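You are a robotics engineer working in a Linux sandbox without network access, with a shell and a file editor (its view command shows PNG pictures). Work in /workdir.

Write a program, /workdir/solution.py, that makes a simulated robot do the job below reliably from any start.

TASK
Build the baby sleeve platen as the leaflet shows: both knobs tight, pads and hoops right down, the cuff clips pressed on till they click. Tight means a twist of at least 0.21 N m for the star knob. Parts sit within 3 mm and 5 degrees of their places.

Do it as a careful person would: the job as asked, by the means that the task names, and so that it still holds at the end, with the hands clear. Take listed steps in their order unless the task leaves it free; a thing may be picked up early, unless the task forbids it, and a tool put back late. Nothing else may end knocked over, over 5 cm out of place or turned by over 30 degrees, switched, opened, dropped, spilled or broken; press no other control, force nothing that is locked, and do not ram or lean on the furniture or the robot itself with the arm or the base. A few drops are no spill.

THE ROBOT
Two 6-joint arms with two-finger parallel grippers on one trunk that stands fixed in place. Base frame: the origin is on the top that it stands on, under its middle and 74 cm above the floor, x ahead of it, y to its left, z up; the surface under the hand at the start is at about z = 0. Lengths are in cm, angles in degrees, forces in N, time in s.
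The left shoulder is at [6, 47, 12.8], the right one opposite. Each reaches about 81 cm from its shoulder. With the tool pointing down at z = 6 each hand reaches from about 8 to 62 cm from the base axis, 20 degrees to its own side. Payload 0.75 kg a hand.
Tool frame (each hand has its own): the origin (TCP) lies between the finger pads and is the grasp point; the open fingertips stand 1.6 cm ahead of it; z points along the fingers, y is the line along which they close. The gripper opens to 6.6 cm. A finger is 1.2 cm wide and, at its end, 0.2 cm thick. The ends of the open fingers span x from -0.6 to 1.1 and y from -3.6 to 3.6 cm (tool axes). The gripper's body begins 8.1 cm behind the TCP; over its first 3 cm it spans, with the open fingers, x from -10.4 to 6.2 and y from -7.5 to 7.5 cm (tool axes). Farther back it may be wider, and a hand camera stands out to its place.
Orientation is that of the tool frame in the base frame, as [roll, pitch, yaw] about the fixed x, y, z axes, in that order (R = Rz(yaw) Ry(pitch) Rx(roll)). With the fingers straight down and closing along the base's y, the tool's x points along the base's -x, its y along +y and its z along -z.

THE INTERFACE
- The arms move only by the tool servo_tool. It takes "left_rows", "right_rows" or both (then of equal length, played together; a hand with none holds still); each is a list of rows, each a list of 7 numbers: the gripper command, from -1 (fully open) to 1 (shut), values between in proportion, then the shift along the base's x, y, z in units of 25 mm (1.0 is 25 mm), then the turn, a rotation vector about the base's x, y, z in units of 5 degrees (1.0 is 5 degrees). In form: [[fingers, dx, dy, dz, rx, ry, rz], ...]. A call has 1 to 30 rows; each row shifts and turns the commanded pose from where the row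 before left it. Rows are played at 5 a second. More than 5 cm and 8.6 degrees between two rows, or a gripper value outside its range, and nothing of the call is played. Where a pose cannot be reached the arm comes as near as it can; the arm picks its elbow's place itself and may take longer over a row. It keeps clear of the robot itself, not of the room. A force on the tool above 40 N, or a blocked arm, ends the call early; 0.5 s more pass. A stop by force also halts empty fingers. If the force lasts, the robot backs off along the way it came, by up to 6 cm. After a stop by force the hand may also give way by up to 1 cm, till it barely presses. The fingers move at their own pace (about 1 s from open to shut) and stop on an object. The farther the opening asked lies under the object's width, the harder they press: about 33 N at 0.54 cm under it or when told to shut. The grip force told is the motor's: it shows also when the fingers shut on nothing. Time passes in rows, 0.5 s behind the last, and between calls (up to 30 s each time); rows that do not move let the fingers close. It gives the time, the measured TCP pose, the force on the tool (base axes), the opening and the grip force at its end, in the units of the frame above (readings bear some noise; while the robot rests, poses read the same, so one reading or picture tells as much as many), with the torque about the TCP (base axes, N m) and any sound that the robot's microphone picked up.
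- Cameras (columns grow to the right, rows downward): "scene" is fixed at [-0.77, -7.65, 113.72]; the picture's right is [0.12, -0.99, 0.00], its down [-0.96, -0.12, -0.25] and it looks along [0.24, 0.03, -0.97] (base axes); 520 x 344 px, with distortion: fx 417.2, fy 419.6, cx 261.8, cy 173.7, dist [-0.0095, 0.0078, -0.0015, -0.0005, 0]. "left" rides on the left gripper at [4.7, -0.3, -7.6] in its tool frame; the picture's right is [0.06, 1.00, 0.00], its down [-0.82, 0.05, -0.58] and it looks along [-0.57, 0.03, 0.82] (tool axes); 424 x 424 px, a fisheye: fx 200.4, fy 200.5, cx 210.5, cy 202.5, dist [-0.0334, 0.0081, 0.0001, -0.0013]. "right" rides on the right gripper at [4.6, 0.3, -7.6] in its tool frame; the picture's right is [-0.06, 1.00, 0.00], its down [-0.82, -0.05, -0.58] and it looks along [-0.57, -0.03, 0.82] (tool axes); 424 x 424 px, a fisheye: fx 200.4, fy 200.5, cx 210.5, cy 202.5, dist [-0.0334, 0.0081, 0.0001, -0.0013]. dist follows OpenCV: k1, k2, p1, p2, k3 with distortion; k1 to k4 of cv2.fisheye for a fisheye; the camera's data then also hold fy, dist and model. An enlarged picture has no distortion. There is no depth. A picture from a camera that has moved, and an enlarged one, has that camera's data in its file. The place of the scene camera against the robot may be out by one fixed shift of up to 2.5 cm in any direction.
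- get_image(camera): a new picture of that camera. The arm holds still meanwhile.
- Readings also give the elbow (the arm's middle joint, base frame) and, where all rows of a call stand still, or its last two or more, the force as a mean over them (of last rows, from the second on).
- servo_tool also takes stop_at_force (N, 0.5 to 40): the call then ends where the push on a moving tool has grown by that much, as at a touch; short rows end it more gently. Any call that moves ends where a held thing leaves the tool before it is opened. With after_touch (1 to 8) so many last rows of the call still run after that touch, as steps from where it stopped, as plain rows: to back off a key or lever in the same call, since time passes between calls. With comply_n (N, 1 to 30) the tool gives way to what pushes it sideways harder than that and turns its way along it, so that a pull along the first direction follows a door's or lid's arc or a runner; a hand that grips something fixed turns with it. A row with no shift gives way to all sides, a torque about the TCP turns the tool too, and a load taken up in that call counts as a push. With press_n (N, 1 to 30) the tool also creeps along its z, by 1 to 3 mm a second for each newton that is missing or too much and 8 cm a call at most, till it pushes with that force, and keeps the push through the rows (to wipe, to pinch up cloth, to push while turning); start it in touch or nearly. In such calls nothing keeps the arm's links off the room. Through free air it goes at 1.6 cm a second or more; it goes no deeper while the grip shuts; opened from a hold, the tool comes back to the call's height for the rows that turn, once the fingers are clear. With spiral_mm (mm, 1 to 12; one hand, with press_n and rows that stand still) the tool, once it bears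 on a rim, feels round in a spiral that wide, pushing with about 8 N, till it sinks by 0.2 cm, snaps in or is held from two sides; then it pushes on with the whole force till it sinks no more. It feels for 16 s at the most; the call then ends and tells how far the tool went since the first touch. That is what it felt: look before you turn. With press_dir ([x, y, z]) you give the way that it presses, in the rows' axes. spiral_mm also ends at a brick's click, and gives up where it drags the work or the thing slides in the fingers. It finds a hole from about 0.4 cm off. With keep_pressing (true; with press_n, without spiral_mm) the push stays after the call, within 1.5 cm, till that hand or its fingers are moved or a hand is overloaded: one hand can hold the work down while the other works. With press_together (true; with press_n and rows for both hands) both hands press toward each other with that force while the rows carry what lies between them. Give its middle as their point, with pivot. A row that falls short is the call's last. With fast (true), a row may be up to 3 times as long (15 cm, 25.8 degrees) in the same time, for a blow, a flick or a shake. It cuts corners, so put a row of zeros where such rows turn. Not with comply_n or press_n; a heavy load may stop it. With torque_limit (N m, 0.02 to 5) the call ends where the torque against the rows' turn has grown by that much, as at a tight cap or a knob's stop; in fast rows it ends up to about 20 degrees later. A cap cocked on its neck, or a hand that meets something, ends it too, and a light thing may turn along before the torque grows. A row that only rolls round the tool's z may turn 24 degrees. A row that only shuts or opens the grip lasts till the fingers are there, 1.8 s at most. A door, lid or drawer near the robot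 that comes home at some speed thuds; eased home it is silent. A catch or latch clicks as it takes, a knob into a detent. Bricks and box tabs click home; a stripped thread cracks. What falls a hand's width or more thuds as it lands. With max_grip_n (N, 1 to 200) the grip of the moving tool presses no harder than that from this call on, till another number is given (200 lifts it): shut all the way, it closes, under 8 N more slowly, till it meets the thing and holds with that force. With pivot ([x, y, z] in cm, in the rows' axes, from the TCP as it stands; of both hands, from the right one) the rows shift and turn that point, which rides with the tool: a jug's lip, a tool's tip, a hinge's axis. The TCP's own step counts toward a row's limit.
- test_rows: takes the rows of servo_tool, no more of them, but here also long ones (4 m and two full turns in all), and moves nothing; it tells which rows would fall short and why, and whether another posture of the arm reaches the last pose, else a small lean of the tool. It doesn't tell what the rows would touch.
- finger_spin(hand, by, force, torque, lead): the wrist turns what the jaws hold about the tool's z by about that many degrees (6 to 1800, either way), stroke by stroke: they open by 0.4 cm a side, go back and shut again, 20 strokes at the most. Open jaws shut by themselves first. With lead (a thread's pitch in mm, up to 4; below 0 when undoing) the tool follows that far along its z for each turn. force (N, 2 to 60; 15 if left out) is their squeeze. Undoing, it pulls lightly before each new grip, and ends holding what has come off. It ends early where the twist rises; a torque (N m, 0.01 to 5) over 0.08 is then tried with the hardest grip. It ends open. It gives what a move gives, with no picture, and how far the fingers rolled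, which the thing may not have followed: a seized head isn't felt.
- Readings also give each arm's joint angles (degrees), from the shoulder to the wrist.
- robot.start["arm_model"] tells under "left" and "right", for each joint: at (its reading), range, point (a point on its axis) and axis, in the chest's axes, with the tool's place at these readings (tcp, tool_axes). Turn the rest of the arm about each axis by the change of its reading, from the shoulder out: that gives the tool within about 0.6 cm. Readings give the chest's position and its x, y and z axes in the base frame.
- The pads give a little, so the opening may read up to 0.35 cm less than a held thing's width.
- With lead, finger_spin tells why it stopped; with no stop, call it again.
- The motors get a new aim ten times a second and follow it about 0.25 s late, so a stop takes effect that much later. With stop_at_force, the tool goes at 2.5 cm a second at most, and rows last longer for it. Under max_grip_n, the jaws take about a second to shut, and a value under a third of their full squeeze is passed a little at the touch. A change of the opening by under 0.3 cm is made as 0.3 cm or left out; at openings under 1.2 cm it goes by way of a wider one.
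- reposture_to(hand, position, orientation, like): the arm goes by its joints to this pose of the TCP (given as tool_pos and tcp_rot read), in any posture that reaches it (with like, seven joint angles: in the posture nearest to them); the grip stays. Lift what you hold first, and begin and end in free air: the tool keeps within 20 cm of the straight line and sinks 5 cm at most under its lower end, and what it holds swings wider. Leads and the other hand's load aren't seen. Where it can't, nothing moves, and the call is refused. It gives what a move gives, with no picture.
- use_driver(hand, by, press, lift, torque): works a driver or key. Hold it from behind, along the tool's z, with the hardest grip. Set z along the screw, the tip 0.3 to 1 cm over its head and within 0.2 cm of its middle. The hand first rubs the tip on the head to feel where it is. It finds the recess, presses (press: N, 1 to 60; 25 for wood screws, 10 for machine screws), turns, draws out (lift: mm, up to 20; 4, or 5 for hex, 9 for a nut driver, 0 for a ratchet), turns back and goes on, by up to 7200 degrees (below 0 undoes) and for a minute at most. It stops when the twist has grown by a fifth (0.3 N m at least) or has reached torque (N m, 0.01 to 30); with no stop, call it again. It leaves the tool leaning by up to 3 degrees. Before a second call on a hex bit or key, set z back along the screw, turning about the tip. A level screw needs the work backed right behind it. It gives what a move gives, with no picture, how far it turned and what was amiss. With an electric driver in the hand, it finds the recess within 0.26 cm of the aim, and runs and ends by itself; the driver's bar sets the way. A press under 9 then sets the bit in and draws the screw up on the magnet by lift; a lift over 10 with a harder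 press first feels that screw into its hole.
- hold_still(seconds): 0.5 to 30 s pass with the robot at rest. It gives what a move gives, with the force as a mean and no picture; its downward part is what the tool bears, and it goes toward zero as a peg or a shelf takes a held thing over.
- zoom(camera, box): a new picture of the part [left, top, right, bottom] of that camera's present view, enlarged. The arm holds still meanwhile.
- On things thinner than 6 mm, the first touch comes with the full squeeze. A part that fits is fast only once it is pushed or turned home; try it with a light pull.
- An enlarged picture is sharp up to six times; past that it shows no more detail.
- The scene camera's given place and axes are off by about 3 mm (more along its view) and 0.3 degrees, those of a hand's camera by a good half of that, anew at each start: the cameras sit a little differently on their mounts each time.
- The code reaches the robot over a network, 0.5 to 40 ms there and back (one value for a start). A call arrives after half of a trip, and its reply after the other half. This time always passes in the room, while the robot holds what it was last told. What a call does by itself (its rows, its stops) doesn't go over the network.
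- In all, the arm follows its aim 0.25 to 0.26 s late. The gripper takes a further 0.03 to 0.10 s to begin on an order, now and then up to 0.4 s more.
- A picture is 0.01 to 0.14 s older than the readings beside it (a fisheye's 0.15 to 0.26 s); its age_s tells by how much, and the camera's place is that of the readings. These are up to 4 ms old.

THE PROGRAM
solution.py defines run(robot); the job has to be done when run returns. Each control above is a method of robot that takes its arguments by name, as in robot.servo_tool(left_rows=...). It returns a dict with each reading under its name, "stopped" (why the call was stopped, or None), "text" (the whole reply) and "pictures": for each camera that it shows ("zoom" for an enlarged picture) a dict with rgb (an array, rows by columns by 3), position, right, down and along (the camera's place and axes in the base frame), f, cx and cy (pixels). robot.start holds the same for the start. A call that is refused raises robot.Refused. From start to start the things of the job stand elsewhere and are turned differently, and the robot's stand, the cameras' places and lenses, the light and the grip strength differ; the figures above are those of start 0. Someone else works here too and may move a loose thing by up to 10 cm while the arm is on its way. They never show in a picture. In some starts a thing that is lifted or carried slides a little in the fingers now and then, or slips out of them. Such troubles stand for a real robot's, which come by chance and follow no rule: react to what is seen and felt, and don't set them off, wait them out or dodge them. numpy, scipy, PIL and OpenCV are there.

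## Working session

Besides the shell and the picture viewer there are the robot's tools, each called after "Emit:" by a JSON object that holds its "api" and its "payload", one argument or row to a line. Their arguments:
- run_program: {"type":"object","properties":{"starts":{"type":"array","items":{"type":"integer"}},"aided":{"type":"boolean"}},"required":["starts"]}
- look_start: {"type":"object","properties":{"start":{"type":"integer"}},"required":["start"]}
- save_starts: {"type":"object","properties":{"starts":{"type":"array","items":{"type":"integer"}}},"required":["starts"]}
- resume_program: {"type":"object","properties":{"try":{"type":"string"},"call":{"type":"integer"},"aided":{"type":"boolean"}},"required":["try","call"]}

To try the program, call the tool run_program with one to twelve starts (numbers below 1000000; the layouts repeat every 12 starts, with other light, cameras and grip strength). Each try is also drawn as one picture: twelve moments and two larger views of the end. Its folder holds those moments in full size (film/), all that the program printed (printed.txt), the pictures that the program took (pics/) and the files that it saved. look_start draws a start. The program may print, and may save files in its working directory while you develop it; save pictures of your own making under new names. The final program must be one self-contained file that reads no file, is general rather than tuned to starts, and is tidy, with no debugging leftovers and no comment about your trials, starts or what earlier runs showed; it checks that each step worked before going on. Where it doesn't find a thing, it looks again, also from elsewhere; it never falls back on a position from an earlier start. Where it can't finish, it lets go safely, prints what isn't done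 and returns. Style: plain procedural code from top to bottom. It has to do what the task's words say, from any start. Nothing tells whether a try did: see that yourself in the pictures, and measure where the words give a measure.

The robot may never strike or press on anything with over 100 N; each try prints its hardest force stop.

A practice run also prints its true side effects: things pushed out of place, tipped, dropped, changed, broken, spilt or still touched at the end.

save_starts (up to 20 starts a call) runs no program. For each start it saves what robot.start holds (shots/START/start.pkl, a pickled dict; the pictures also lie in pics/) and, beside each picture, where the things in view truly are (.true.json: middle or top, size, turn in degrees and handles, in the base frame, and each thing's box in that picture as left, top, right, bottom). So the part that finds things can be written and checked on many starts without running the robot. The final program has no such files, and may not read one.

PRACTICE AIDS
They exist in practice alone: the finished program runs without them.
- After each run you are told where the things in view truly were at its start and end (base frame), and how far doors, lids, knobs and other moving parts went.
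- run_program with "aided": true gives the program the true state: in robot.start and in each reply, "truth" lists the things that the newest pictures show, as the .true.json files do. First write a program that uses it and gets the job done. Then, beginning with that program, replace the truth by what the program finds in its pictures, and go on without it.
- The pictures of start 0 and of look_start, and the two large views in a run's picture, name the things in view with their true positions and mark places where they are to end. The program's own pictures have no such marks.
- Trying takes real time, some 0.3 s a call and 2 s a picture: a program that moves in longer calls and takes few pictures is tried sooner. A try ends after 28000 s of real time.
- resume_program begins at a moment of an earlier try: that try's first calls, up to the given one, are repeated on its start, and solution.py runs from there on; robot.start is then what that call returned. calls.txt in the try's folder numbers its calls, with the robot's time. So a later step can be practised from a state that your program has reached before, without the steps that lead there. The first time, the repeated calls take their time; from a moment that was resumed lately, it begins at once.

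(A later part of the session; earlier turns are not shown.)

Emit:
{"api": "run_program", "payload": {
  "starts": [11]
}}

```text
start 11: the program ran to its end; ended at 0 s after 6 calls; force stops 0; side effects: none; picture: runs/003_start11/film.png
truly, at the start (base frame, cm): platen base middle [17.3, 3.1, 3.2], turned 108.0 degrees; bed riser middle [29.7, 29.1, 1.5], turned -84.0 degrees; sleeve bed middle [20.4, 31.9, 0.8], turned -99.0 degrees; bed pad middle [32.0, 2.2, 0.5], turned -86.0 degrees; small hoop middle [42.5, 29.8, 0.7], turned -145.0 degrees; bed riser middle [45.4, -15.2, 1.5], turned -76.0 degrees; sleeve bed middle [50.3, -41.1, 0.8], turned -97.0 degrees; bed pad middle [38.0, -6.8, 0.5], turned -90.0 degrees; small hoop middle [31.0, -24.7, 0.7], turned -88.0 degrees; bridge bar middle [46.7, 4.8, 0.5], turned -141.0 degrees; cuff clip middle [42.8, 46.8, 0.8], turned -92.0 degrees; star knob middle [31.5, 42.9, 1.2], turned 140.0 degrees; cuff clip middle [14.1, -36.0, 0.8], turned 34.0 degrees; star knob middle [37.5, -49.8, 1.2], turned 32.0 degrees; leaflet middle [65.7, 4.9, 13.3], turned -89.0 degrees
truly, at the end (base frame, cm): platen base middle [17.3, 3.1, 3.2], turned 108.0 degrees; bed riser middle [29.7, 29.1, 1.5], turned -84.0 degrees; sleeve bed middle [20.4, 31.9, 0.8], turned -99.0 degrees; bed pad middle [32.0, 2.2, 0.5], turned -86.0 degrees; small hoop middle [42.5, 29.8, 0.7], turned -145.0 degrees; bed riser middle [45.4, -15.2, 1.5], turned -76.0 degrees; sleeve bed middle [50.3, -41.1, 0.8], turned -97.0 degrees; bed pad middle [38.0, -6.8, 0.5], turned -90.0 degrees; small hoop middle [31.0, -24.7, 0.7], turned -88.0 degrees; bridge bar middle [46.7, 4.8, 0.5], turned -141.0 degrees; cuff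 clip middle [42.8, 46.8, 0.8], turned -92.0 degrees; star knob middle [31.5, 42.9, 1.2], turned 140.0 degrees; cuff clip middle [14.1, -36.0, 0.8], turned 34.0 degrees; star knob middle [37.5, -49.8, 1.2], turned 32.0 degrees; leaflet middle [65.7, 4.9, 13.3], turned -89.0 degrees
leaf_all {'position': array([  7.8 , -11.96, 117.12]), 'right': array([ 0.1807, -0.9835,  0.    ]), 'down': array([-0.9628, -0.1769, -0.2041]), 'along': array([ 0.2007,  0.0369, -0.979 ]), 'f': 1160.6, 'cx': 343.3, 'cy': 537.3, 'age_s': 0.027, 'rgb': (347, 520, 3)} dict_keys(['stopped', 'text', '3.11 times; it has an f, cx and cy of its own', 'pictures']) 3.11 times; it has an f, cx and cy of its own
leaf_0 {'position': array([  7.8 , -11.96, 117.12]), 'right': array([ 0.1807, -0.9835,  0.    ]), 'down': array([-0.9628, -0.1769, -0.2041]), 'along': array([ 0.2007,  0.0369, -0.979 ]), 'f': 2253.3, 'cx': 615.1, 'cy': 985.1, 'age_s': 0.034, 'rgb': (347, 520, 3)} dict_keys(['stopped', 'text', '6.04 times; it has an f, cx and cy of its own', 'pictures']) 6.04 times; it has an f, cx and cy of its own
leaf_1 {'position': array([  7.8 , -11.96, 117.12]), 'right': array([ 0.1807, -0.9835,  0.    ]), 'down': array([-0.9628, -0.1769, -0.2041]), 'along': array([ 0.2007,  0.0369, -0.979 ]), 'f': 2253.3, 'cx': 222.1, 'cy': 955.2, 'age_s': 0.041, 'rgb': (347, 520, 3)} dict_keys(['stopped', 'text', '6.04 times; it has an f, cx and cy of its own', 'pictures']) 6.04 times; it has an f, cx and cy of its own
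leaf_2 {'position': array([  7.8 , -11.96, 117.12]), 'right': array([ 0.1807, -0.9835,  0.    ]), 'down': array([-0.9628, -0.1769, -0.2041]), 'along': array([ 0.2007,  0.0369, -0.979 ]), 'f': 2253.3, 'cx': 615.1, 'cy': 744.8, 'age_s': 0.037, 'rgb': (347, 520, 3)} dict_keys(['stopped', 'text', '6.04 times; it has an f, cx and cy of its own', 'pictures']) 6.04 times; it has an f, cx and cy of its own
leaf_3 {'position': array([  7.8 , -11.96, 117.12]), 'right': array([ 0.1807, -0.9835,  0.    ]), 'down': array([-0.9628, -0.1769, -0.2041]), 'along': array([ 0.2007,  0.0369, -0.979 ]), 'f': 2253.3, 'cx': 222.1, 'cy': 714.8, 'age_s': 0.034, 'rgb': (347, 520, 3)} dict_keys(['stopped', 'text', '6.04 times; it has an f, cx and cy of its own', 'pictures']) 6.04 times; it has an f, cx and cy of its own
base {'position': array([  7.8 , -11.96, 117.12]), 'right': array([ 0.1807, -0.9835,  0.    ]), 'down': array([-0.9628, -0.1769, -0.2041]), 'along': array([ 0.2007,  0.0369, -0.979 ]), 'f': 1853.7, 'cx': 492.8, 'cy': -31.2, 'age_s': 0.041, 'rgb': (347, 520, 3)} dict_keys(['stopped', 'text', '4.97 times; it has an f, cx and cy of its own', 'pictures']) 4.97 times; it has an f, cx and cy of its own
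```

```bash
cd /workdir; ls runs/003_start11 runs/003_start11/*; cat > mont.py <<'EOF'
import sys
from PIL import Image, ImageDraw
import os
def mont(out, files, cols=3, scale=1.0, label=True):
    ims=[Image.open(f).convert('RGB') for f in files]
    ims=[im.resize((int(im.width*scale),int(im.height*scale)),Image.LANCZOS) if scale!=1 else im for im in ims]
    W=max(i.width for i in ims);H=max(i.height for i in ims)
    rows=(len(ims)+cols-1)//cols
    m=Image.new('RGB',(W*cols,H*rows))
    d=ImageDraw.Draw(m)
    for i,im in enumerate(ims):
        m.paste(im,((i%cols)*W,(i//cols)*H))
        if label: d.text(((i%cols)*W+3,(i//cols)*H+3),os.path.basename(files[i]),fill=(255,255,0))
    m.save(out)
if __name__=='__main__':
    mont(sys.argv[1],sys.argv[4:],int(sys.argv[2]),float(sys.argv[3]))
EOF
cd runs/003_start11; python3 ../../mont.py ../../m.png 2 1.5 leaf_0.png leaf_1.png leaf_2.png leaf_3.png leaf_all.png base.png
```

```text
runs/003_start11/base.png
runs/003_start11/calls.txt
runs/003_start11/film.png
runs/003_start11/leaf_0.png
runs/003_start11/leaf_1.png
runs/003_start11/leaf_2.png
runs/003_start11/leaf_3.png
runs/003_start11/leaf_all.png
runs/003_start11/printed.txt
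runs/003_start11/solution.py

runs/003_start11:
base.png
calls.txt
film
film.png
leaf_0.png
leaf_1.png
leaf_2.png
leaf_3.png
leaf_all.png
pics
printed.txt
solution.py

runs/003_start11/film:
00_0s.png
01_0s.png
02_0s.png
03_0s.png
04_0s.png
05_0s.png
06_0s.png
07_0s.png
08_0s.png
09_0s.png
10_0s.png
11_0s.png

runs/003_start11/pics:
000_left.json
000_left.png
000_right.json
000_right.png
000_scene.json
000_scene.png
001_zoom.json
001_zoom.png
002_zoom.json
002_zoom.png
003_zoom.json
003_zoom.png
004_zoom.json
004_zoom.png
005_zoom.json
005_zoom.png
006_zoom.json
006_zoom.png
```

View /workdir/m.png

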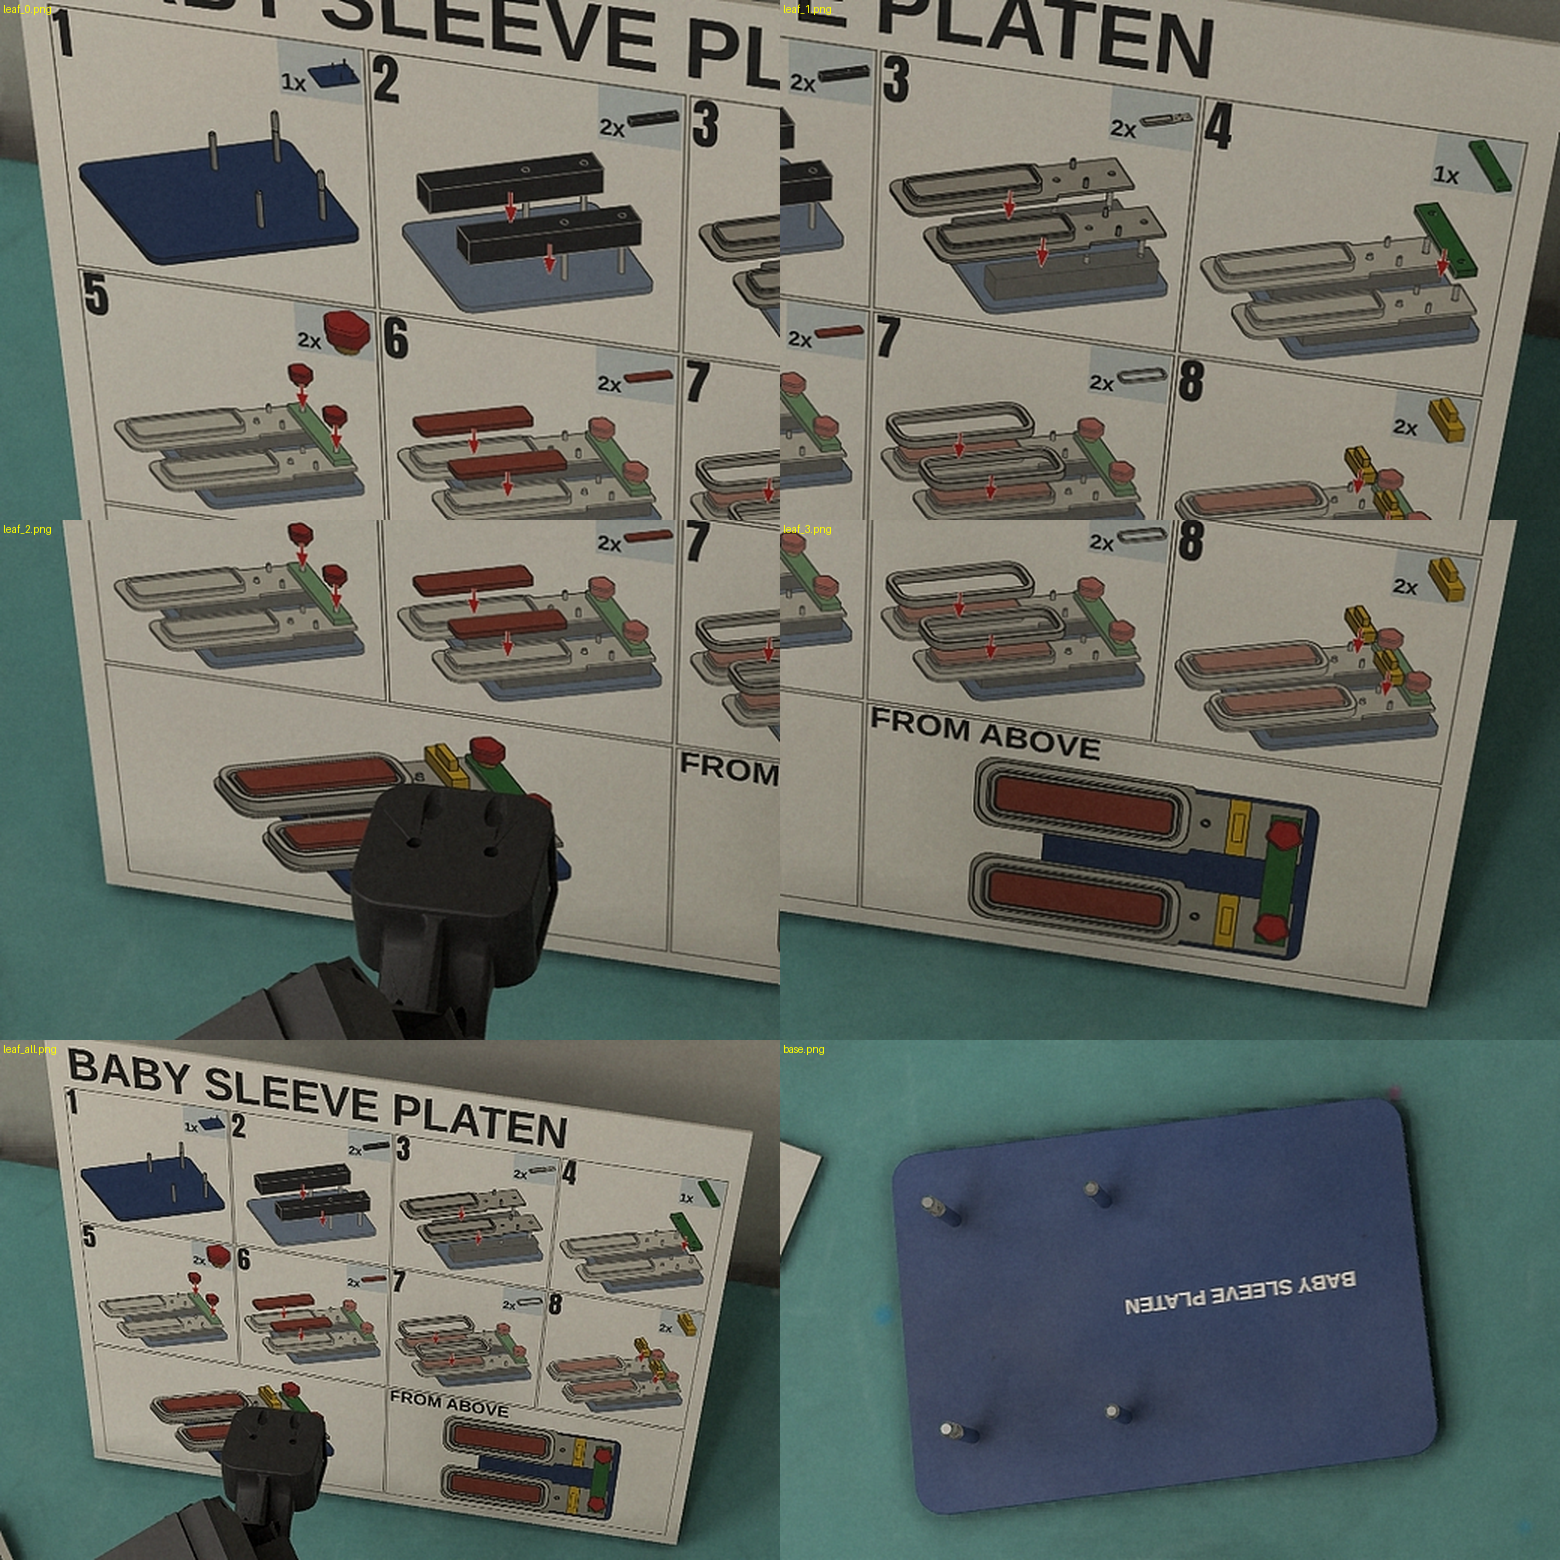

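```bash
cd /workdir; cat > solution.py <<'EOF'
import numpy as np, cv2, pickle, time
def proj(c, P):
    d = np.array(P)-c['position']
    z = d@c['along']
    return c['cx']+c['f']*(d@c['right'])/z, c['cy']+c['f']*(d@c['down'])/z
def run(robot):
    log={}
    sc=robot.start['pictures']['scene']
    print(robot.start.keys())
    def z(name, box, cam='scene'):
        t=time.time()
        r = robot.zoom(camera=cam, box=box)
        p = r['pictures']['zoom']
        log[name]=p
        print(name, time.time()-t, r['text'][:100])
        cv2.imwrite(name+'.png', p['rgb'][:,:,::-1])
    for i,th in enumerate(robot.start['truth']['things'] if isinstance(robot.start['truth'],dict) else robot.start['truth']):
        u,v=proj(sc,th['centre'])
        if not (0<u<520 and 0<v<344): continue
        w=55 if th['name'] in('sleeve bed','platen base') else 43
        z('p%02d'%i,[int(u-w),int(v-w*.66),int(u+w),int(v+w*.66)])
    t=time.time()
    r=robot.servo_tool(left_rows=[[-1,0,0,-1,0,0,0]]*2)
    print(time.time()-t, r.keys(), r['text'], r['pictures'].keys())
    for i in range(3):
        t=time.time()
        r=robot.servo_tool(left_rows=[[-1,0,0,0,0,0,0]])
        print(time.time()-t, r['left_tool_pos'], r['left_tcp_rot'], r['t'])
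    t=time.time()
    r=robot.get_image(camera='left')
    print(time.time()-t, r.keys(), r['text'])
    z('hl',[150,50,250,200],'left')
    print({k:v for k,v in log['hl'].items() if k!='rgb'},log['hl']['rgb'].shape)
    r=robot.hold_still(seconds=0.5)
    print(r['text'])
    print(robot.test_rows(left_rows=[[-1,0,0,-1,0,0,0]]*2))
    pickle.dump(log,open('log.pkl','wb'))
EOF
```

```text
(no output)
```

Emit:
{"api": "run_program", "payload": {
  "starts": [0],
  "aided": true
}}

```text
start 0: the program ran to its end; ended at 5 s after 22 calls; force stops 0; side effects: none; picture: runs/004_start0/film.png
truly, at the start (base frame, cm): platen base middle [20.5, -1.9, 3.2], turned 94.0 degrees; bed riser middle [28.1, 26.2, 1.5], turned -87.0 degrees; sleeve bed middle [18.5, 25.5, 0.8], turned -81.0 degrees; bed pad middle [44.2, 3.2, 0.5], turned -171.0 degrees; small hoop middle [44.4, 30.7, 0.7], turned 171.0 degrees; bed riser middle [1.6, -26.8, 1.5], turned -70.0 degrees; sleeve bed middle [23.1, -33.6, 0.8], turned -85.0 degrees; bed pad middle [34.9, -15.5, 0.5], turned -100.0 degrees; small hoop middle [38.7, -35.5, 0.7], turned 175.0 degrees; bridge bar middle [42.7, -18.2, 0.5], turned -180.0 degrees; cuff clip middle [34.6, 42.1, 0.8], turned -172.0 degrees; star knob middle [46.5, 46.5, 1.2], turned -146.0 degrees; cuff clip middle [38.8, -48.4, 0.8], turned -112.0 degrees; star knob middle [44.9, -48.5, 1.2], turned -3.0 degrees; folded teal shirt middle [36.2, 89.7, 6.5], turned -90.0 degrees
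truly, at the end (base frame, cm): platen base middle [20.5, -1.9, 3.2], turned 94.0 degrees; bed riser middle [28.1, 26.2, 1.5], turned -87.0 degrees; sleeve bed middle [18.5, 25.5, 0.8], turned -81.0 degrees; bed pad middle [44.2, 3.2, 0.5], turned -171.0 degrees; small hoop middle [44.4, 30.7, 0.7], turned 171.0 degrees; bed riser middle [1.6, -26.8, 1.5], turned -70.0 degrees; sleeve bed middle [23.1, -33.6, 0.8], turned -85.0 degrees; bed pad middle [34.9, -15.5, 0.5], turned -100.0 degrees; small hoop middle [38.7, -35.5, 0.7], turned 175.0 degrees; bridge bar middle [42.7, -18.2, 0.5], turned -180.0 degrees; cuff clip middle [34.6, 42.1, 0.8], turned -172.0 degrees; star knob middle [46.5, 46.5, 1.2], turned -146.0 degrees; cuff clip middle [38.8, -48.4, 0.8], turned -112.0 degrees; star knob middle [44.9, -48.5, 1.2], turned -3.0 degrees; folded teal shirt middle [36.2, 89.7, 6.5], turned -90.0 degrees; folded teal shirt middle [37.4, 88.8, 3.9], turned -89.0 degrees
 [-0.64, -0.2, -0.32]
right_ft_torque: [-0.05, 0.0, -0.03]
right_grip_width: 6.6
right_finger_force: 0.0
right_joint angles: [0.3, -3.7, 0.0, 99.3, -0.2, 85.5, 0.2]
right_elbow: [9.98, -47.0, 43.09]
chest position: [-0.02, 0.01, 12.79]
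chest axes: [[1.0, 0.0, 0.0], [0.0, 1.0, 0.0], [0.0, 0.0, 1.0]]
{'stopped': None, 'text': 'every row is in reach', 'every row is in reach': '', 'truth': [{'name': 'platen base', 'centre': [20.5, -1.9, 3.2], 'size': [21.5, 15.0, 6.4], 'yaw': 94.0, 'tilt': 0, 'foot_top_z': [0.0, 6.4]}, {'name': 'bed riser', 'centre': [28.1, 26.2, 1.5], 'size': [19.0, 2.8, 3.0], 'yaw': -87.0, 'tilt': 0, 'foot_top_z': [0.0, 3.0]}, {'name': 'sleeve bed', 'centre': [18.5, 25.5, 0.8], 'size': [26.2, 6.4, 1.6], 'yaw': -81.0, 'tilt': 0, 'foot_top_z': [0.0, 1.6]}, {'name': 'bed pad', 'centre': [44.2, 3.2, 0.5], 'size': [14.0, 3.0, 0.9], 'yaw': -171.0, 'tilt': 0, 'foot_top_z': [0.0, 0.9]}, {'name': 'small hoop', 'centre': [44.4, 30.7, 0.7], 'size': [16.8, 5.8, 1.3], 'yaw': 171.0, 'tilt': 0, 'foot_top_z': [0.0, 1.3]}, {'name': 'bed riser', 'centre': [1.6, -26.8, 1.5], 'size': [19.0, 2.8, 3.0], 'yaw': -70.0, 'tilt': 0, 'foot_top_z': [0.0, 3.0]}, {'name': 'sleeve bed', 'centre': [23.1, -33.6, 0.8], 'size': [26.2, 6.4, 1.6], 'yaw': -85.0, 'tilt': 0, 'foot_top_z': [0.0, 1.6]}, {'name': 'bed pad', 'centre': [34.9, -15.5, 0.5], 'size': [14.0, 3.0, 0.9], 'yaw': -100.0, 'tilt': 0, 'foot_top_z': [0.0, 0.9]}, {'name': 'small hoop', 'centre': [38.7, -35.5, 0.7], 'size': [16.8, 5.8, 1.3], 'yaw': 175.0, 'tilt': 0, 'foot_top_z': [0.0, 1.3]}, {'name': 'bridge bar', 'centre': [42.7, -18.2, 0.5], 'size': [2.4, 12.4, 1.0], 'yaw': -180.0, 'tilt': 0, 'foot_top_z': [0.0, 1.0]}, {'name': 'cuff clip', 'centre': [34.6, 42.1, 0.8], 'size': [1.6, 5.2, 2.8], 'yaw': -172.0, 'tilt': 90, 'foot_top_z': [0.0, 1.6]}, {'name': 'star knob', 'centre': [46.5, 46.5, 1.2], 'size': [2.9, 2.9, 2.3], 'yaw': -146.0, 'tilt': 0, 'foot_top_z': [0.0, 2.3]}, {'name': 'cuff clip', 'centre': [38.8, -48.4, 0.8], 'size': [1.6, 5.2, 2.8], 'yaw': -112.0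, 'tilt': 90, 'foot_top_z': [0.0, 1.6]}, {'name': 'star knob', 'centre': [44.9, -48.5, 1.2], 'size': [2.9, 2.9, 2.3], 'yaw': -3.0, 'tilt': 0, 'foot_top_z': [0.0, 2.3]}, {'name': 'folded teal shirt', 'centre': [36.2, 89.7, 6.5], 'size': [20.3, 20.4, 2.6], 'yaw': -90.0, 'tilt': 0, 'foot_top_z': [5.0, 8.0]}, {'name': 'folded teal shirt', 'centre': [37.4, 88.8, 3.9], 'size': [20.3, 20.4, 2.6], 'yaw': -89.0, 'tilt': 0, 'foot_top_z': [2.6, 5.2]}], 'pictures': {}}
```

```bash
cd /workdir/runs/004_start0; cut -c1-700 printed.txt | head -75; cat calls.txt | cut -c1-150; ls pics; python3 ../../mont.py ../../m.png 3 1 p00.png p01.png p02.png p03.png p04.png p06.png p09.png p10.png p11.png p12.png p13.png hl.png
```

```text
dict_keys(['stopped', 'text', 't', 'left_tool_pos', 'left_tcp_rot', 'left_wrist_force', 'left_ft_torque', 'left_grip_width', 'left_finger_force', 'left_joint angles', 'left_elbow', 'right_tool_pos', 'right_tcp_rot', 'right_wrist_force', 'right_ft_torque', 'right_grip_width', 'right_finger_force', 'right_joint angles', 'right_elbow', 'chest position', 'chest axes', 'truth', 'pictures', 'arm_model'])
p00 0.31496357917785645 4.72 times; it has an f, cx and cy of its own
p01 0.24660515785217285 6.04 times; it has an f, cx and cy of its own
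p02 0.20582222938537598 4.72 times; it has an f, cx and cy of its own
p03 0.22225356101989746 6.05 times; it has an f, cx and cy of its own
p04 0.21933984756469727 6.04 times; it has an f, cx and cy of its own
p05 0.2348785400390625 6.02 times; it has an f, cx and cy of its own
p06 0.2741658687591553 4.71 times; it has an f, cx and cy of its own
p07 0.23683762550354004 6.04 times; it has an f, cx and cy of its own
p08 0.29701685905456543 6.03 times; it has an f, cx and cy of its own
p09 0.22177577018737793 6.04 times; it has an f, cx and cy of its own
p10 0.24135494232177734 6.03 times; it has an f, cx and cy of its own
p11 0.22563862800598145 6.03 times; it has an f, cx and cy of its own
p12 0.21827125549316406 6.02 times; it has an f, cx and cy of its own
p13 0.2433004379272461 6.01 times; it has an f, cx and cy of its own
0.28371620178222656 dict_keys(['stopped', 'text', 't', 'left_tool_pos', 'left_tcp_rot', 'left_wrist_force', 'left_ft_torque', 'left_grip_width', 'left_finger_force', 'left_joint angles', 'left_elbow', 'right_tool_pos', 'right_tcp_rot', 'right_wrist_force', 'right_ft_torque', 'right_grip_width', 'right_finger_force', 'right_joint angles', 'right_elbow', "left joints allow a turn about the tool's z of", 'chest position', 'chest axes', 'truth', 'pictures']) t: 1.5
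left_tool_pos: [39.49, 46.95, 15.61]
left_tcp_rot: [179.8, -0.5, 179.9]
left_wrist_force: [-0.2, -0.1, 0.8]
left_ft_torque: [-0.07, 0.03, 0.03]
left_grip_width: 6.6
left_finger_force: 0.1
left_joint angles: [0.2, -2.5, 0.0, 106.9, -0.2, 76.2, 0.1]
left_elbow: [10.58, 47.0, 43.0]
right_tool_pos: [39.44, -46.85, 20.24]
right_tcp_rot: [-179.8, -1.1, 180.0]
right_wrist_force: [-1.3, 0.2, 0.3]
right_ft_torque: [-0.04, -0.01, -0.01]
right_grip_width: 6.6
right_finger_force: 0.1
right_joint angles: [0.3, -3.7, 0.0, 99.4, -0.2, 85.5, 0.3]
right_elbow: [9.98, -47.0, 43.09]
left joints allow a turn about the tool's z of: [170.0, -170.0]
chest position: [-0.02, 0.01, 12.79]
chest axes: [[1.0, 0.0, 0.0], [0.0, 1.0, 0.0], [0.0, 0.0, 1.0]] dict_keys([])
0.19964051246643066 [39.47, 46.95, 15.54] [179.8, -0.5, 179.9] 2.2
0.188399076461792 [39.46, 46.95, 15.53] [179.8, -0.5, 179.9] 2.9
0.18036365509033203 [39.45, 46.95, 15.52] [179.8, -0.6, 179.9] 3.6
0.2951164245605469 dict_keys(['stopped', 'text', 'taken', 'truth', 'pictures']) taken
hl 0.2595696449279785 2.09 times; it has an f, cx and cy of its own
{'position': array([34.87, 46.71, 23.08]), 'right': array([-0.0585,  0.9983,  0.004 ]), 'down': array([0.8227, 0.046 , 0.5666]), 'along': array([ 0.5654,  0.0365, -0.824 ]), 'f': 418.4, 'cx': 243.0, 'cy': 429.1, 'age_s': 0.244} (424, 424, 3)
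t: 4.8
left_tool_pos: [39.44, 46.95, 15.5]
left_tcp_rot: [179.8, -0.6, 179.9]
left_wrist_force: [0.3, 0.1, 0.2]
left_mean force: [0.04, -0.02, 0.86]
left_ft_torque: [-0.02, 0.06, -0.01]
left_grip_width: 6.6
left_finger_force: 0.0
left_joint angles: [0.2, -2.5, 0.0, 107.1, -0.2, 76.0, 0.1]
left_elbow: [10.58, 47.0, 43.0]
right_tool_pos: [39.45, -46.85, 20.25]
right_tcp_rot: [-179.8, -1.1, 180.0]
right_wrist_force: [0.1, -0.2, -1.5]
right_mean force: [-0.64, -0.2, -0.32]
right_ft_torque: [-0.05, 0.0, -0.03]
right_grip_width: 6.6
right_finger_force: 0.0
right_joint angles: [0.3, -3.7, 0.0, 99.3, -0.2, 85.5, 0.2]
right_elbow: [9.98, -47.0, 43.09]
chest position: [-0.02, 0.01, 12.79]
chest axes: [[1.0, 0.0, 0.0], [0.0, 1.0, 0.0], [0.0, 0.0, 1.0]]
{'stopped': None, 'text': 'every row is in reach', 'every row is in reach': '', 'truth': [{'name': 'platen base', 'centre': [20.5, -1.9, 3.2], 'size': [21.5, 15.0, 6.4], 'yaw': 94.0, 'tilt': 0, 'foot_top_z': [0.0, 6.4]}, {'name': 'bed riser', 'centre': [28.1, 26.2, 1.5], 'size': [19.0, 2.8, 3.0], 'yaw': -87.0, 'tilt': 0, 'foot_top_z': [0.0, 3.0]}, {'name': 'sleeve bed', 'centre': [18.5, 25.5, 0.8], 'size': [26.2, 6.4, 1.6], 'yaw': -81.0, 'tilt': 0, 'foot_top_z': [0.0, 1.6]}, {'name': 'bed pad', 'centre': [44.2, 3.2, 0.5], 'size': [14.0, 3.0, 0.9], 'yaw': -171.0, 'tilt': 0, 'foot_top_z': [0.0, 0.9]}, {'name': 'small hoop', 'centre': [44.4, 30.7, 0.7], 'size': [16.8, 5.8, 1.3], 'yaw': 171.0, '
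1 0.0 s zoom
2 0.1 s zoom
3 0.1 s zoom
4 0.1 s zoom
5 0.2 s zoom
6 0.2 s zoom
7 0.2 s zoom
8 0.3 s zoom
9 0.3 s zoom
10 0.4 s zoom
11 0.4 s zoom
12 0.4 s zoom
13 0.5 s zoom
14 0.5 s zoom
15 1.5 s servo_tool
16 2.2 s servo_tool
17 2.9 s servo_tool
18 3.6 s servo_tool
19 3.7 s get_image
20 3.7 s zoom
21 4.8 s hold_still
22 4.8 s test_rows
000_left.json
000_left.png
000_right.json
000_right.png
000_scene.json
000_scene.png
001_zoom.json
001_zoom.png
002_zoom.json
002_zoom.png
003_zoom.json
003_zoom.png
004_zoom.json
004_zoom.png
005_zoom.json
005_zoom.png
006_zoom.json
006_zoom.png
007_zoom.json
007_zoom.png
008_zoom.json
008_zoom.png
009_zoom.json
009_zoom.png
010_zoom.json
010_zoom.png
011_zoom.json
011_zoom.png
012_zoom.json
012_zoom.png
013_zoom.json
013_zoom.png
014_zoom.json
014_zoom.png
019_left.json
019_left.png
020_zoom.json
020_zoom.png
```

View /workdir/m.png

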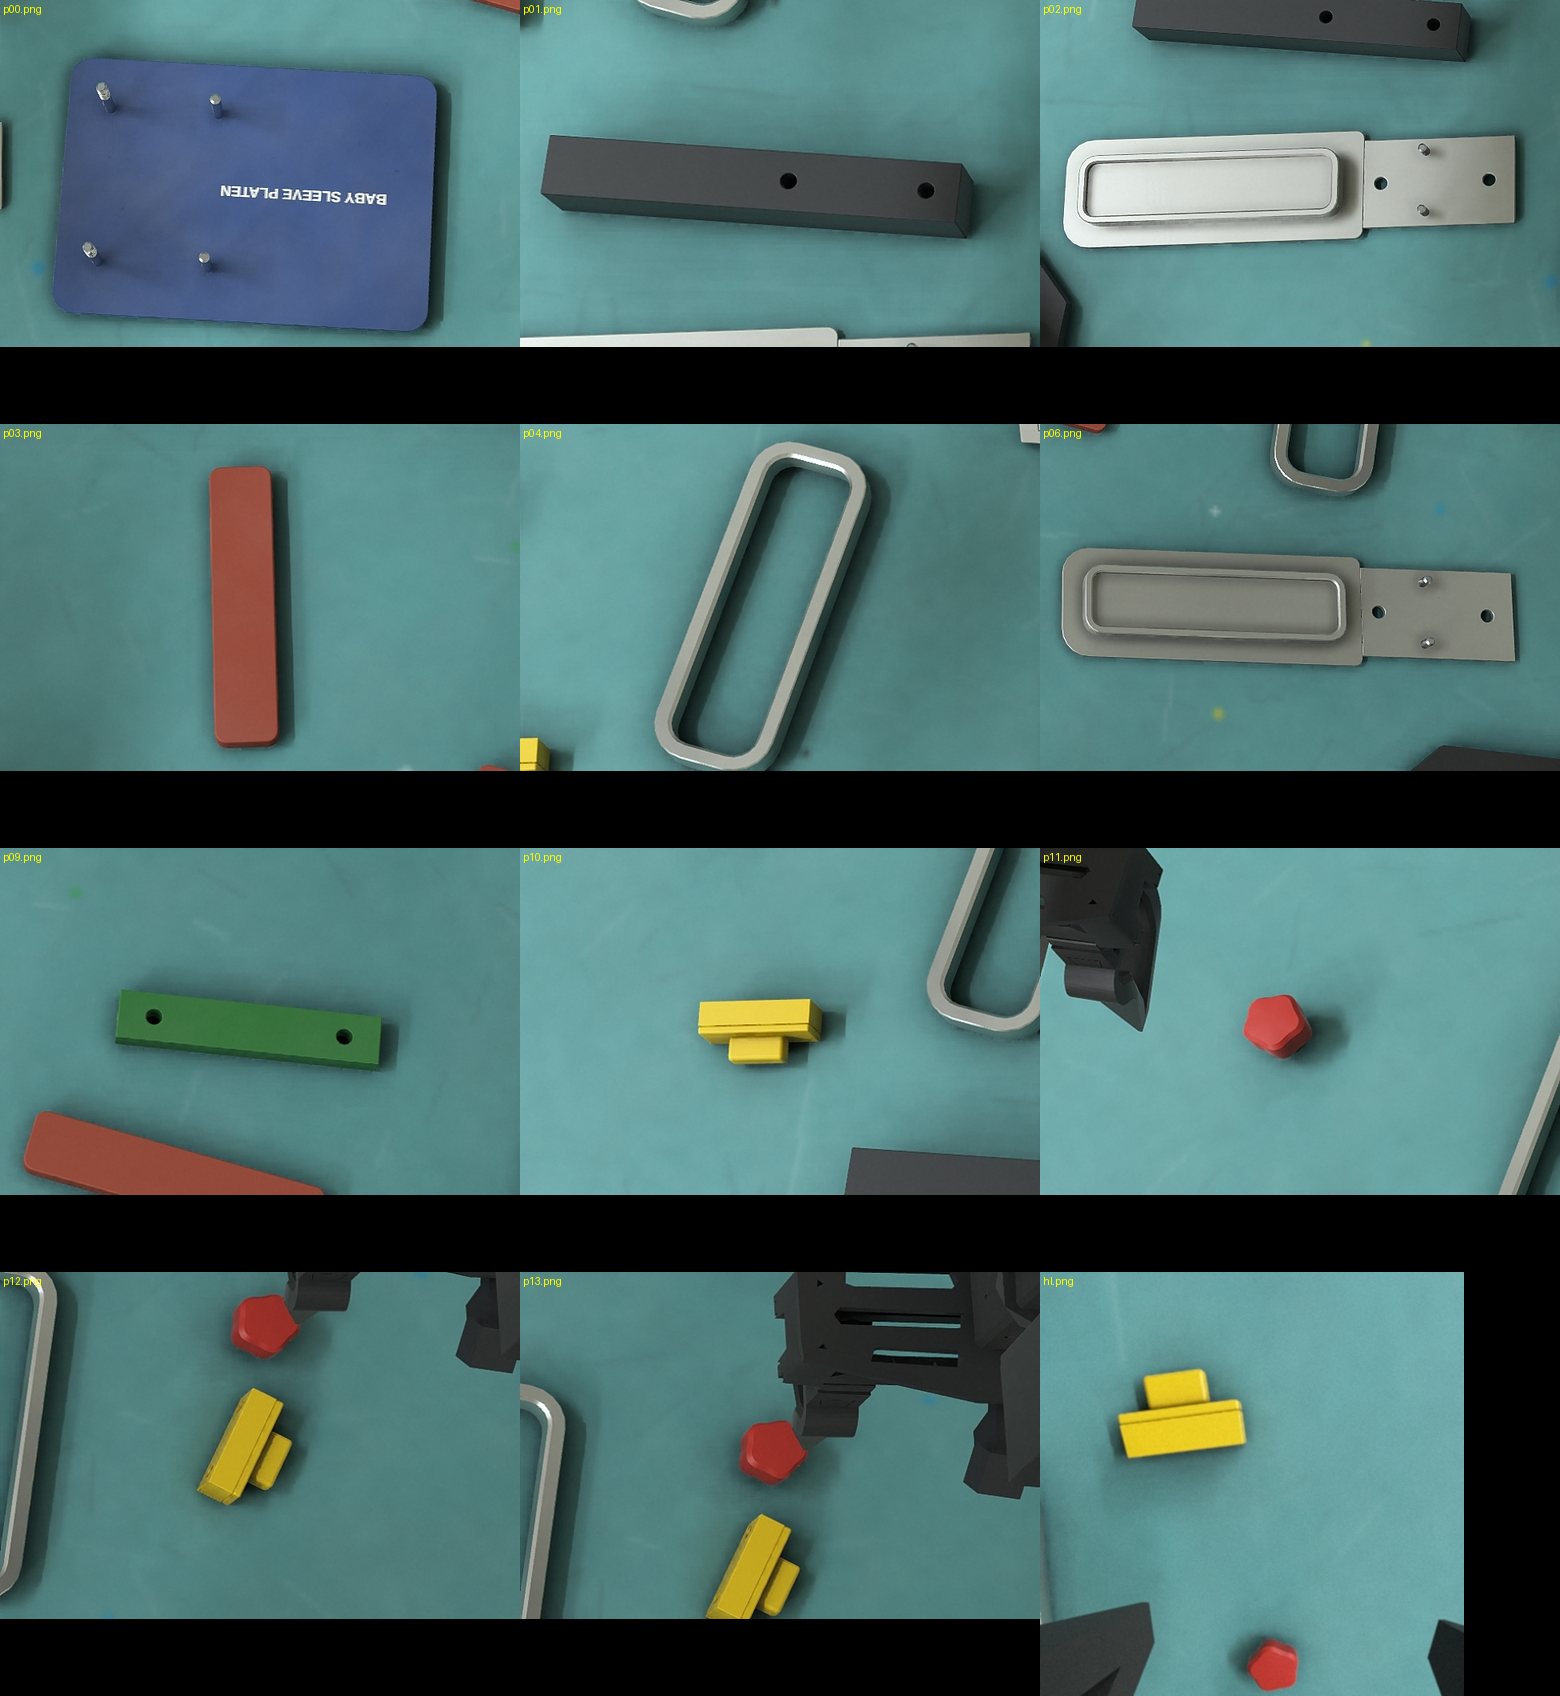

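```bash
mkdir -p /workdir/dev; cd /workdir; cat > dev/explib.py <<'EOF'
import numpy as np, cv2, pickle, time
from scipy.spatial.transform import Rotation as Rot
ST={}
LOG=[]
def pose(h):
    return np.array(ST[h+'_tool_pos']), Rot.from_euler('xyz',ST[h+'_tcp_rot'],degrees=True).as_matrix()
def down(yaw,tilt=0):
    # tool x along heading yaw
    return Rot.from_euler('z',yaw,degrees=True).as_matrix()@np.diag([1,-1,-1.])@Rot.from_euler('y',tilt,degrees=True).as_matrix()
GR={'left':-1,'right':-1}
def servo(robot,h,rows,**k):
    r=robot.servo_tool(**{h+'_rows':[[float(v) for v in x] for x in rows]},**k)
    ST.update(r)
    LOG.append(('servo',h,rows,{k:v for k,v in r.items() if k not in('pictures','text','truth')}))
    if r['stopped']: print('stopped',r['stopped'])
    return r
def shift(robot,h,d,w=(0,0,0),step=2.5,ang=6,**k):
    d=np.array(d,float);w=np.array(w,float)
    n=int(max(1,np.ceil(np.linalg.norm(d)/step),np.ceil(np.linalg.norm(w)/ang)))
    rows=[[GR[h],*(d/n/2.5),*(w/n/5)]]*n
    while rows:
        r=servo(robot,h,rows[:30],**k); rows=rows[30:]
        if r['stopped']: break
    return r
def goto(robot,h,p,R,it=1):
    for i in range(it):
        p0,R0=pose(h)
        shift(robot,h,np.array(p)-p0,Rot.from_matrix(R@R0.T).as_rotvec(degrees=True))
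def snap(robot,cam,name,box=None):
    r=robot.get_image(camera=cam) if box is None else robot.zoom(camera=cam,box=[int(b) for b in box])
    p=r['pictures'][cam if box is None else 'zoom']
    LOG.append(('pic',name,cam,p,{k:v for k,v in ST.items() if k not in('pictures','text','truth')},r.get('truth')))
    cv2.imwrite(name+'.png',p['rgb'][:,:,::-1])
    return p
def proj(c,P):
    d=np.array(P)-c['position']
    x,y,z=d@c['right'],d@c['down'],d@c['along']
    if c.get('model')=='fisheye':
        r=np.hypot(x,y);t=np.arctan2(r,z);k=c['dist']
        s=t*(1+k[0]*t**2+k[1]*t**4+k[2]*t**6+k[3]*t**8)/r
        return c['cx']+c['f']*x*s,c['cy']+c['fy']*y*s
    return c['cx']+c['f']*x/z,c['cy']+c['f']*y/z
def save():
    pickle.dump(LOG,open('log.pkl','wb'))
EOF
cat > dev/e1.py <<'EOF'
def run(robot):
    ST.update(robot.start)
    h='left'
    goto(robot,h,[25,12,16],down(120),2)
    print(pose(h)[0],ST['left_tcp_rot'],ST['left_joint angles'])
    snap(robot,'scene','sc0')
    for ax in range(3):
        for sgn in (1,-1,1):
            out=[]
            for i in range(10):
                p0=pose(h)[0]
                d=np.zeros(3);d[ax]=0.1*sgn
                shift(robot,h,d)
                out.append(np.round((pose(h)[0]-p0)*10,1).tolist())
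            print(ax,sgn,out,ST['left_tcp_rot'])
    k=0
    for p,yaw,tilt in [([21,4,16],94,0),([21,4,16],94,0),([21,0,12],94,0),([21,2,12],140,0),([21,2,12],180,0),([21,2,12],230,0),([21,2,12],274,0),([21,2,12],180,0),([21,2,12],40,0),([21,2,12],0,0),([21,6,14],94,25),([21,2,14],94,-25),([15,6,20],94,0),([28,6,20],94,0),([21,12,24],94,0)]:
        goto(robot,h,p,down(yaw,tilt),2)
        print(k,pose(h)[0],ST['left_tcp_rot'],ST['left_joint angles'],ST['left_wrist_force'])
        snap(robot,h,'b%02d'%k)
        for j,b in enumerate([[60,10,220,170],[200,10,360,170],[120,120,300,300]]):
            snap(robot,h,'b%02d_%d'%(k,j),b)
        k+=1
    snap(robot,h,'full',[0,0,424,424])
    save()
EOF
cat dev/explib.py dev/e1.py > solution.py
```

```text
(no output)
```

Emit:
{"api": "run_program", "payload": {
  "starts": [0],
  "aided": true
}}

```text
start 0: the program ran to its end; ended at 118 s after 184 calls; force stops 0; side effects: none; picture: runs/005_start0/film.png
truly, at the start (base frame, cm): platen base middle [20.5, -1.9, 3.2], turned 94.0 degrees; bed riser middle [28.1, 26.2, 1.5], turned -87.0 degrees; sleeve bed middle [18.5, 25.5, 0.8], turned -81.0 degrees; bed pad middle [44.2, 3.2, 0.5], turned -171.0 degrees; small hoop middle [44.4, 30.7, 0.7], turned 171.0 degrees; bed riser middle [1.6, -26.8, 1.5], turned -70.0 degrees; sleeve bed middle [23.1, -33.6, 0.8], turned -85.0 degrees; bed pad middle [34.9, -15.5, 0.5], turned -100.0 degrees; small hoop middle [38.7, -35.5, 0.7], turned 175.0 degrees; bridge bar middle [42.7, -18.2, 0.5], turned -180.0 degrees; cuff clip middle [34.6, 42.1, 0.8], turned -172.0 degrees; star knob middle [46.5, 46.5, 1.2], turned -146.0 degrees; cuff clip middle [38.8, -48.4, 0.8], turned -112.0 degrees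; star knob middle [44.9, -48.5, 1.2], turned -3.0 degrees; folded teal shirt middle [36.2, 89.7, 6.5], turned -90.0 degrees
truly, at the end (base frame, cm): platen base middle [20.5, -1.9, 3.2], turned 94.0 degrees; bed riser middle [28.1, 26.2, 1.5], turned -87.0 degrees; sleeve bed middle [18.5, 25.5, 0.8], turned -81.0 degrees; bed pad middle [44.2, 3.2, 0.5], turned -171.0 degrees; small hoop middle [44.4, 30.7, 0.7], turned 171.0 degrees; bed riser middle [1.6, -26.8, 1.5], turned -70.0 degrees; sleeve bed middle [23.1, -33.6, 0.8], turned -85.0 degrees; bed pad middle [34.9, -15.5, 0.5], turned -100.0 degrees; small hoop middle [38.7, -35.5, 0.7], turned 175.0 degrees; bridge bar middle [42.7, -18.2, 0.5], turned -180.0 degrees; cuff clip middle [34.6, 42.1, 0.8], turned -172.0 degrees; star knob middle [46.5, 46.5, 1.2], turned -146.0 degrees; cuff clip middle [38.8, -48.4, 0.8], turned -112.0 degrees; star knob middle [44.9, -48.5, 1.2], turned -3.0 degrees
.1], [0.0, 0.0, 0.2], [0.5, -0.8, 1.7], [0.1, -0.4, 0.4], [-0.4, -1.1, 1.2], [0.0, -1.1, -0.2], [0.2, -0.5, 0.2]] [179.9, 0.0, 119.4]
1 1 [[0.0, -0.1, 0.2], [0.0, -0.1, 0.0], [0.1, -0.2, 0.0], [-0.1, 0.0, 0.0], [0.0, 0.1, -0.1], [-0.8, 0.7, -1.1], [0.0, 0.1, -0.1], [-0.1, 1.8, -2.3], [0.2, 0.8, -0.3], [0.3, 0.9, 0.1]] [180.0, -0.4, 119.5]
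2 1 [[0.1, 0.2, 0.3], [-0.7, 0.7, 1.0], [-0.3, 0.7, 0.1], [-0.2, 0.8, 0.1], [-0.1, 0.8, 0.4], [0.1, -0.4, 0.6], [0.1, -0.2, 0.9], [-0.3, 0.5, 0.5], [0.2, -0.2, 0.7], [0.2, -0.1, 1.7]] [-180.0, -1.0, 119.6]
2 -1 [[0.1, 0.0, 0.3], [0.5, -0.7, 0.2], [0.2, -0.3, 0.1], [0.2, -0.6, -0.3], [0.2, -0.1, -0.6], [0.2, 0.0, -0.7], [-0.4, 0.2, -0.8], [0.0, 0.0, -0.7], [0.2, 0.3, -1.6], [0.1, 0.0, -0.1]] [180.0, -0.2, 119.6]
2 1 [[0.0, 0.1, 0.0], [0.0, 0.0, 0.0], [-0.8, 0.8, 0.4], [0.0, 0.1, 0.1], [-0.3, 0.7, 0.0], [-0.3, 0.5, 0.2], [-0.2, 0.1, 0.8], [0.3, -0.4, 1.3], [0.1, 0.0, 1.3], [0.0, -0.2, 1.1]] [-180.0, -0.9, 119.6]
0 [21.13  3.91 15.99] [-179.7, 0.0, 94.1] [70.6, 20.0, 0.0, 75.7, 0.2, 84.4, -15.4] [-0.7, 2.6, -1.7]
1 [21.07  3.82 15.95] [-180.0, 0.1, 93.8] [70.7, 20.0, 0.0, 75.7, 0.0, 84.1, -15.5] [1.2, -1.6, 0.1]
2 [21.05 -0.07 12.09] [179.8, 0.1, 93.9] [72.3, 28.8, 0.0, 69.2, -0.2, 81.9, -13.8] [-1.6, 3.8, 0.3]
3 [20.94  1.97 12.11] [179.7, 0.3, 140.3] [71.8, 24.7, 0.0, 75.9, -0.4, 79.5, 32.2] [2.2, -3.4, 0.0]
4 [20.91  1.95 12.08] [-179.8, 0.4, -179.6] [71.8, 24.5, 0.0, 76.2, -0.3, 79.0, 72.2] [-0.4, -1.7, -0.1]
5 [20.93  1.78 12.27] [-179.3, -0.1, -129.9] [71.8, 24.5, 0.0, 75.8, -0.2, 79.0, 121.9] [0.8, 0.0, 0.6]
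6 [20.91  1.9  12.04] [-179.8, 0.0, -86.0] [71.8, 24.8, 0.0, 75.8, -0.2, 79.2, 165.8] [0.1, 0.6, 0.4]
7 [21.43  1.87 11.63] [-179.9, -0.4, -179.8] [71.0, 25.5, 0.0, 75.5, 0.4, 79.1, 71.0] [1.5, -1.8, 0.3]
8 [21.1   1.7  12.01] [-179.8, 0.1, 39.4] [71.5, 25.5, 0.0, 74.8, 0.2, 79.8, -69.2] [1.8, -1.7, 0.2]
9 [21.04  2.04 11.86] [-179.8, 0.0, -0.1] [71.5, 24.8, 0.0, 76.1, -0.1, 79.2, -108.6] [0.7, -3.1, 0.8]
10 [21.1   5.81 13.71] [-179.8, -25.2, 94.2] [72.4, 35.3, 0.0, 58.6, -5.9, 110.7, -14.3] [0.9, -3.3, 0.3]
11 [20.99  1.98 13.98] [-179.6, 25.2, 94.5] [68.4, 9.4, 0.0, 98.8, 10.2, 48.1, -22.4] [0.5, -2.8, -0.3]
12 [15.79  5.84 20.01] [179.8, 2.9, 93.5] [76.5, 10.5, 0.0, 81.9, 0.3, 84.8, -10.1] [-1.5, 2.1, -1.1]
13 [28.    5.98 20.05] [179.8, -0.1, 93.9] [61.9, 21.6, 0.0, 65.4, -0.2, 93.0, -24.3] [-1.4, 3.0, -1.5]
14 [20.92 12.06 24.08] [-179.8, -0.1, 93.9] [66.8, 4.1, 0.0, 82.6, 0.1, 93.5, -19.3] [0.8, -3.1, 0.6]
```

```bash
cd /workdir/runs/005_start0; head -7 printed.txt; python3 ../../mont.py ../../m.png 4 0.9 b00.png b02.png b04.png b06.png b02_0.png b02_1.png b02_2.png full.png b09.png b11.png b11_2.png sc0.png
```

```text
[25.04 11.88 15.9 ] [179.9, -0.2, 120.1] [61.5, 9.0, 0.0, 91.9, -0.1, 79.4, 1.6]
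0 1 [[0.5, -0.9, 1.1], [0.1, -0.1, 0.0], [0.5, -0.5, -0.5], [0.0, -0.1, 0.0], [1.4, -0.8, -0.1], [0.2, -0.1, 0.0], [1.2, 0.2, -0.1], [1.3, 0.0, 0.5], [0.1, 0.0, 0.0], [0.1, -0.1, -0.1]] [179.9, -0.2, 119.6]
0 -1 [[0.1, 0.0, 0.1], [0.1, -0.1, 0.0], [0.0, 0.0, 0.0], [0.0, 0.0, 0.0], [0.1, 0.0, -0.1], [0.0, -0.1, 0.0], [-0.8, -0.4, -0.1], [-0.6, -0.5, -0.2], [-1.5, -0.1, -0.5], [0.0, 0.1, 0.0]] [179.9, -0.3, 119.5]
0 1 [[-0.6, -0.1, 0.0], [-0.1, 0.1, 0.0], [0.0, 0.2, 0.0], [0.1, -0.2, 0.0], [0.5, -0.2, 0.0], [1.2, 0.5, 0.0], [0.7, 0.4, 0.1], [0.4, 0.1, 0.0], [0.7, 0.5, -0.1], [0.7, 0.0, 0.2]] [179.9, -0.1, 119.5]
1 1 [[0.6, 0.4, 0.0], [0.1, 0.0, 0.1], [1.5, 0.6, 0.1], [0.0, 0.0, -0.1], [-0.1, 1.2, -1.1], [0.2, 1.0, -1.1], [0.2, 0.4, -1.0], [-0.1, 0.9, -0.1], [0.5, 1.5, 0.2], [0.0, 0.7, -0.3]] [179.9, -0.5, 119.5]
1 -1 [[0.0, 0.1, 0.0], [0.0, 0.0, 0.0], [0.0, 0.0, 0.0], [0.1, 0.0, 0.1], [0.0, 0.0, 0.2], [0.5, -0.8, 1.7], [0.1, -0.4, 0.4], [-0.4, -1.1, 1.2], [0.0, -1.1, -0.2], [0.2, -0.5, 0.2]] [179.9, 0.0, 119.4]
1 1 [[0.0, -0.1, 0.2], [0.0, -0.1, 0.0], [0.1, -0.2, 0.0], [-0.1, 0.0, 0.0], [0.0, 0.1, -0.1], [-0.8, 0.7, -1.1], [0.0, 0.1, -0.1], [-0.1, 1.8, -2.3], [0.2, 0.8, -0.3], [0.3, 0.9, 0.1]] [180.0, -0.4, 119.5]
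```

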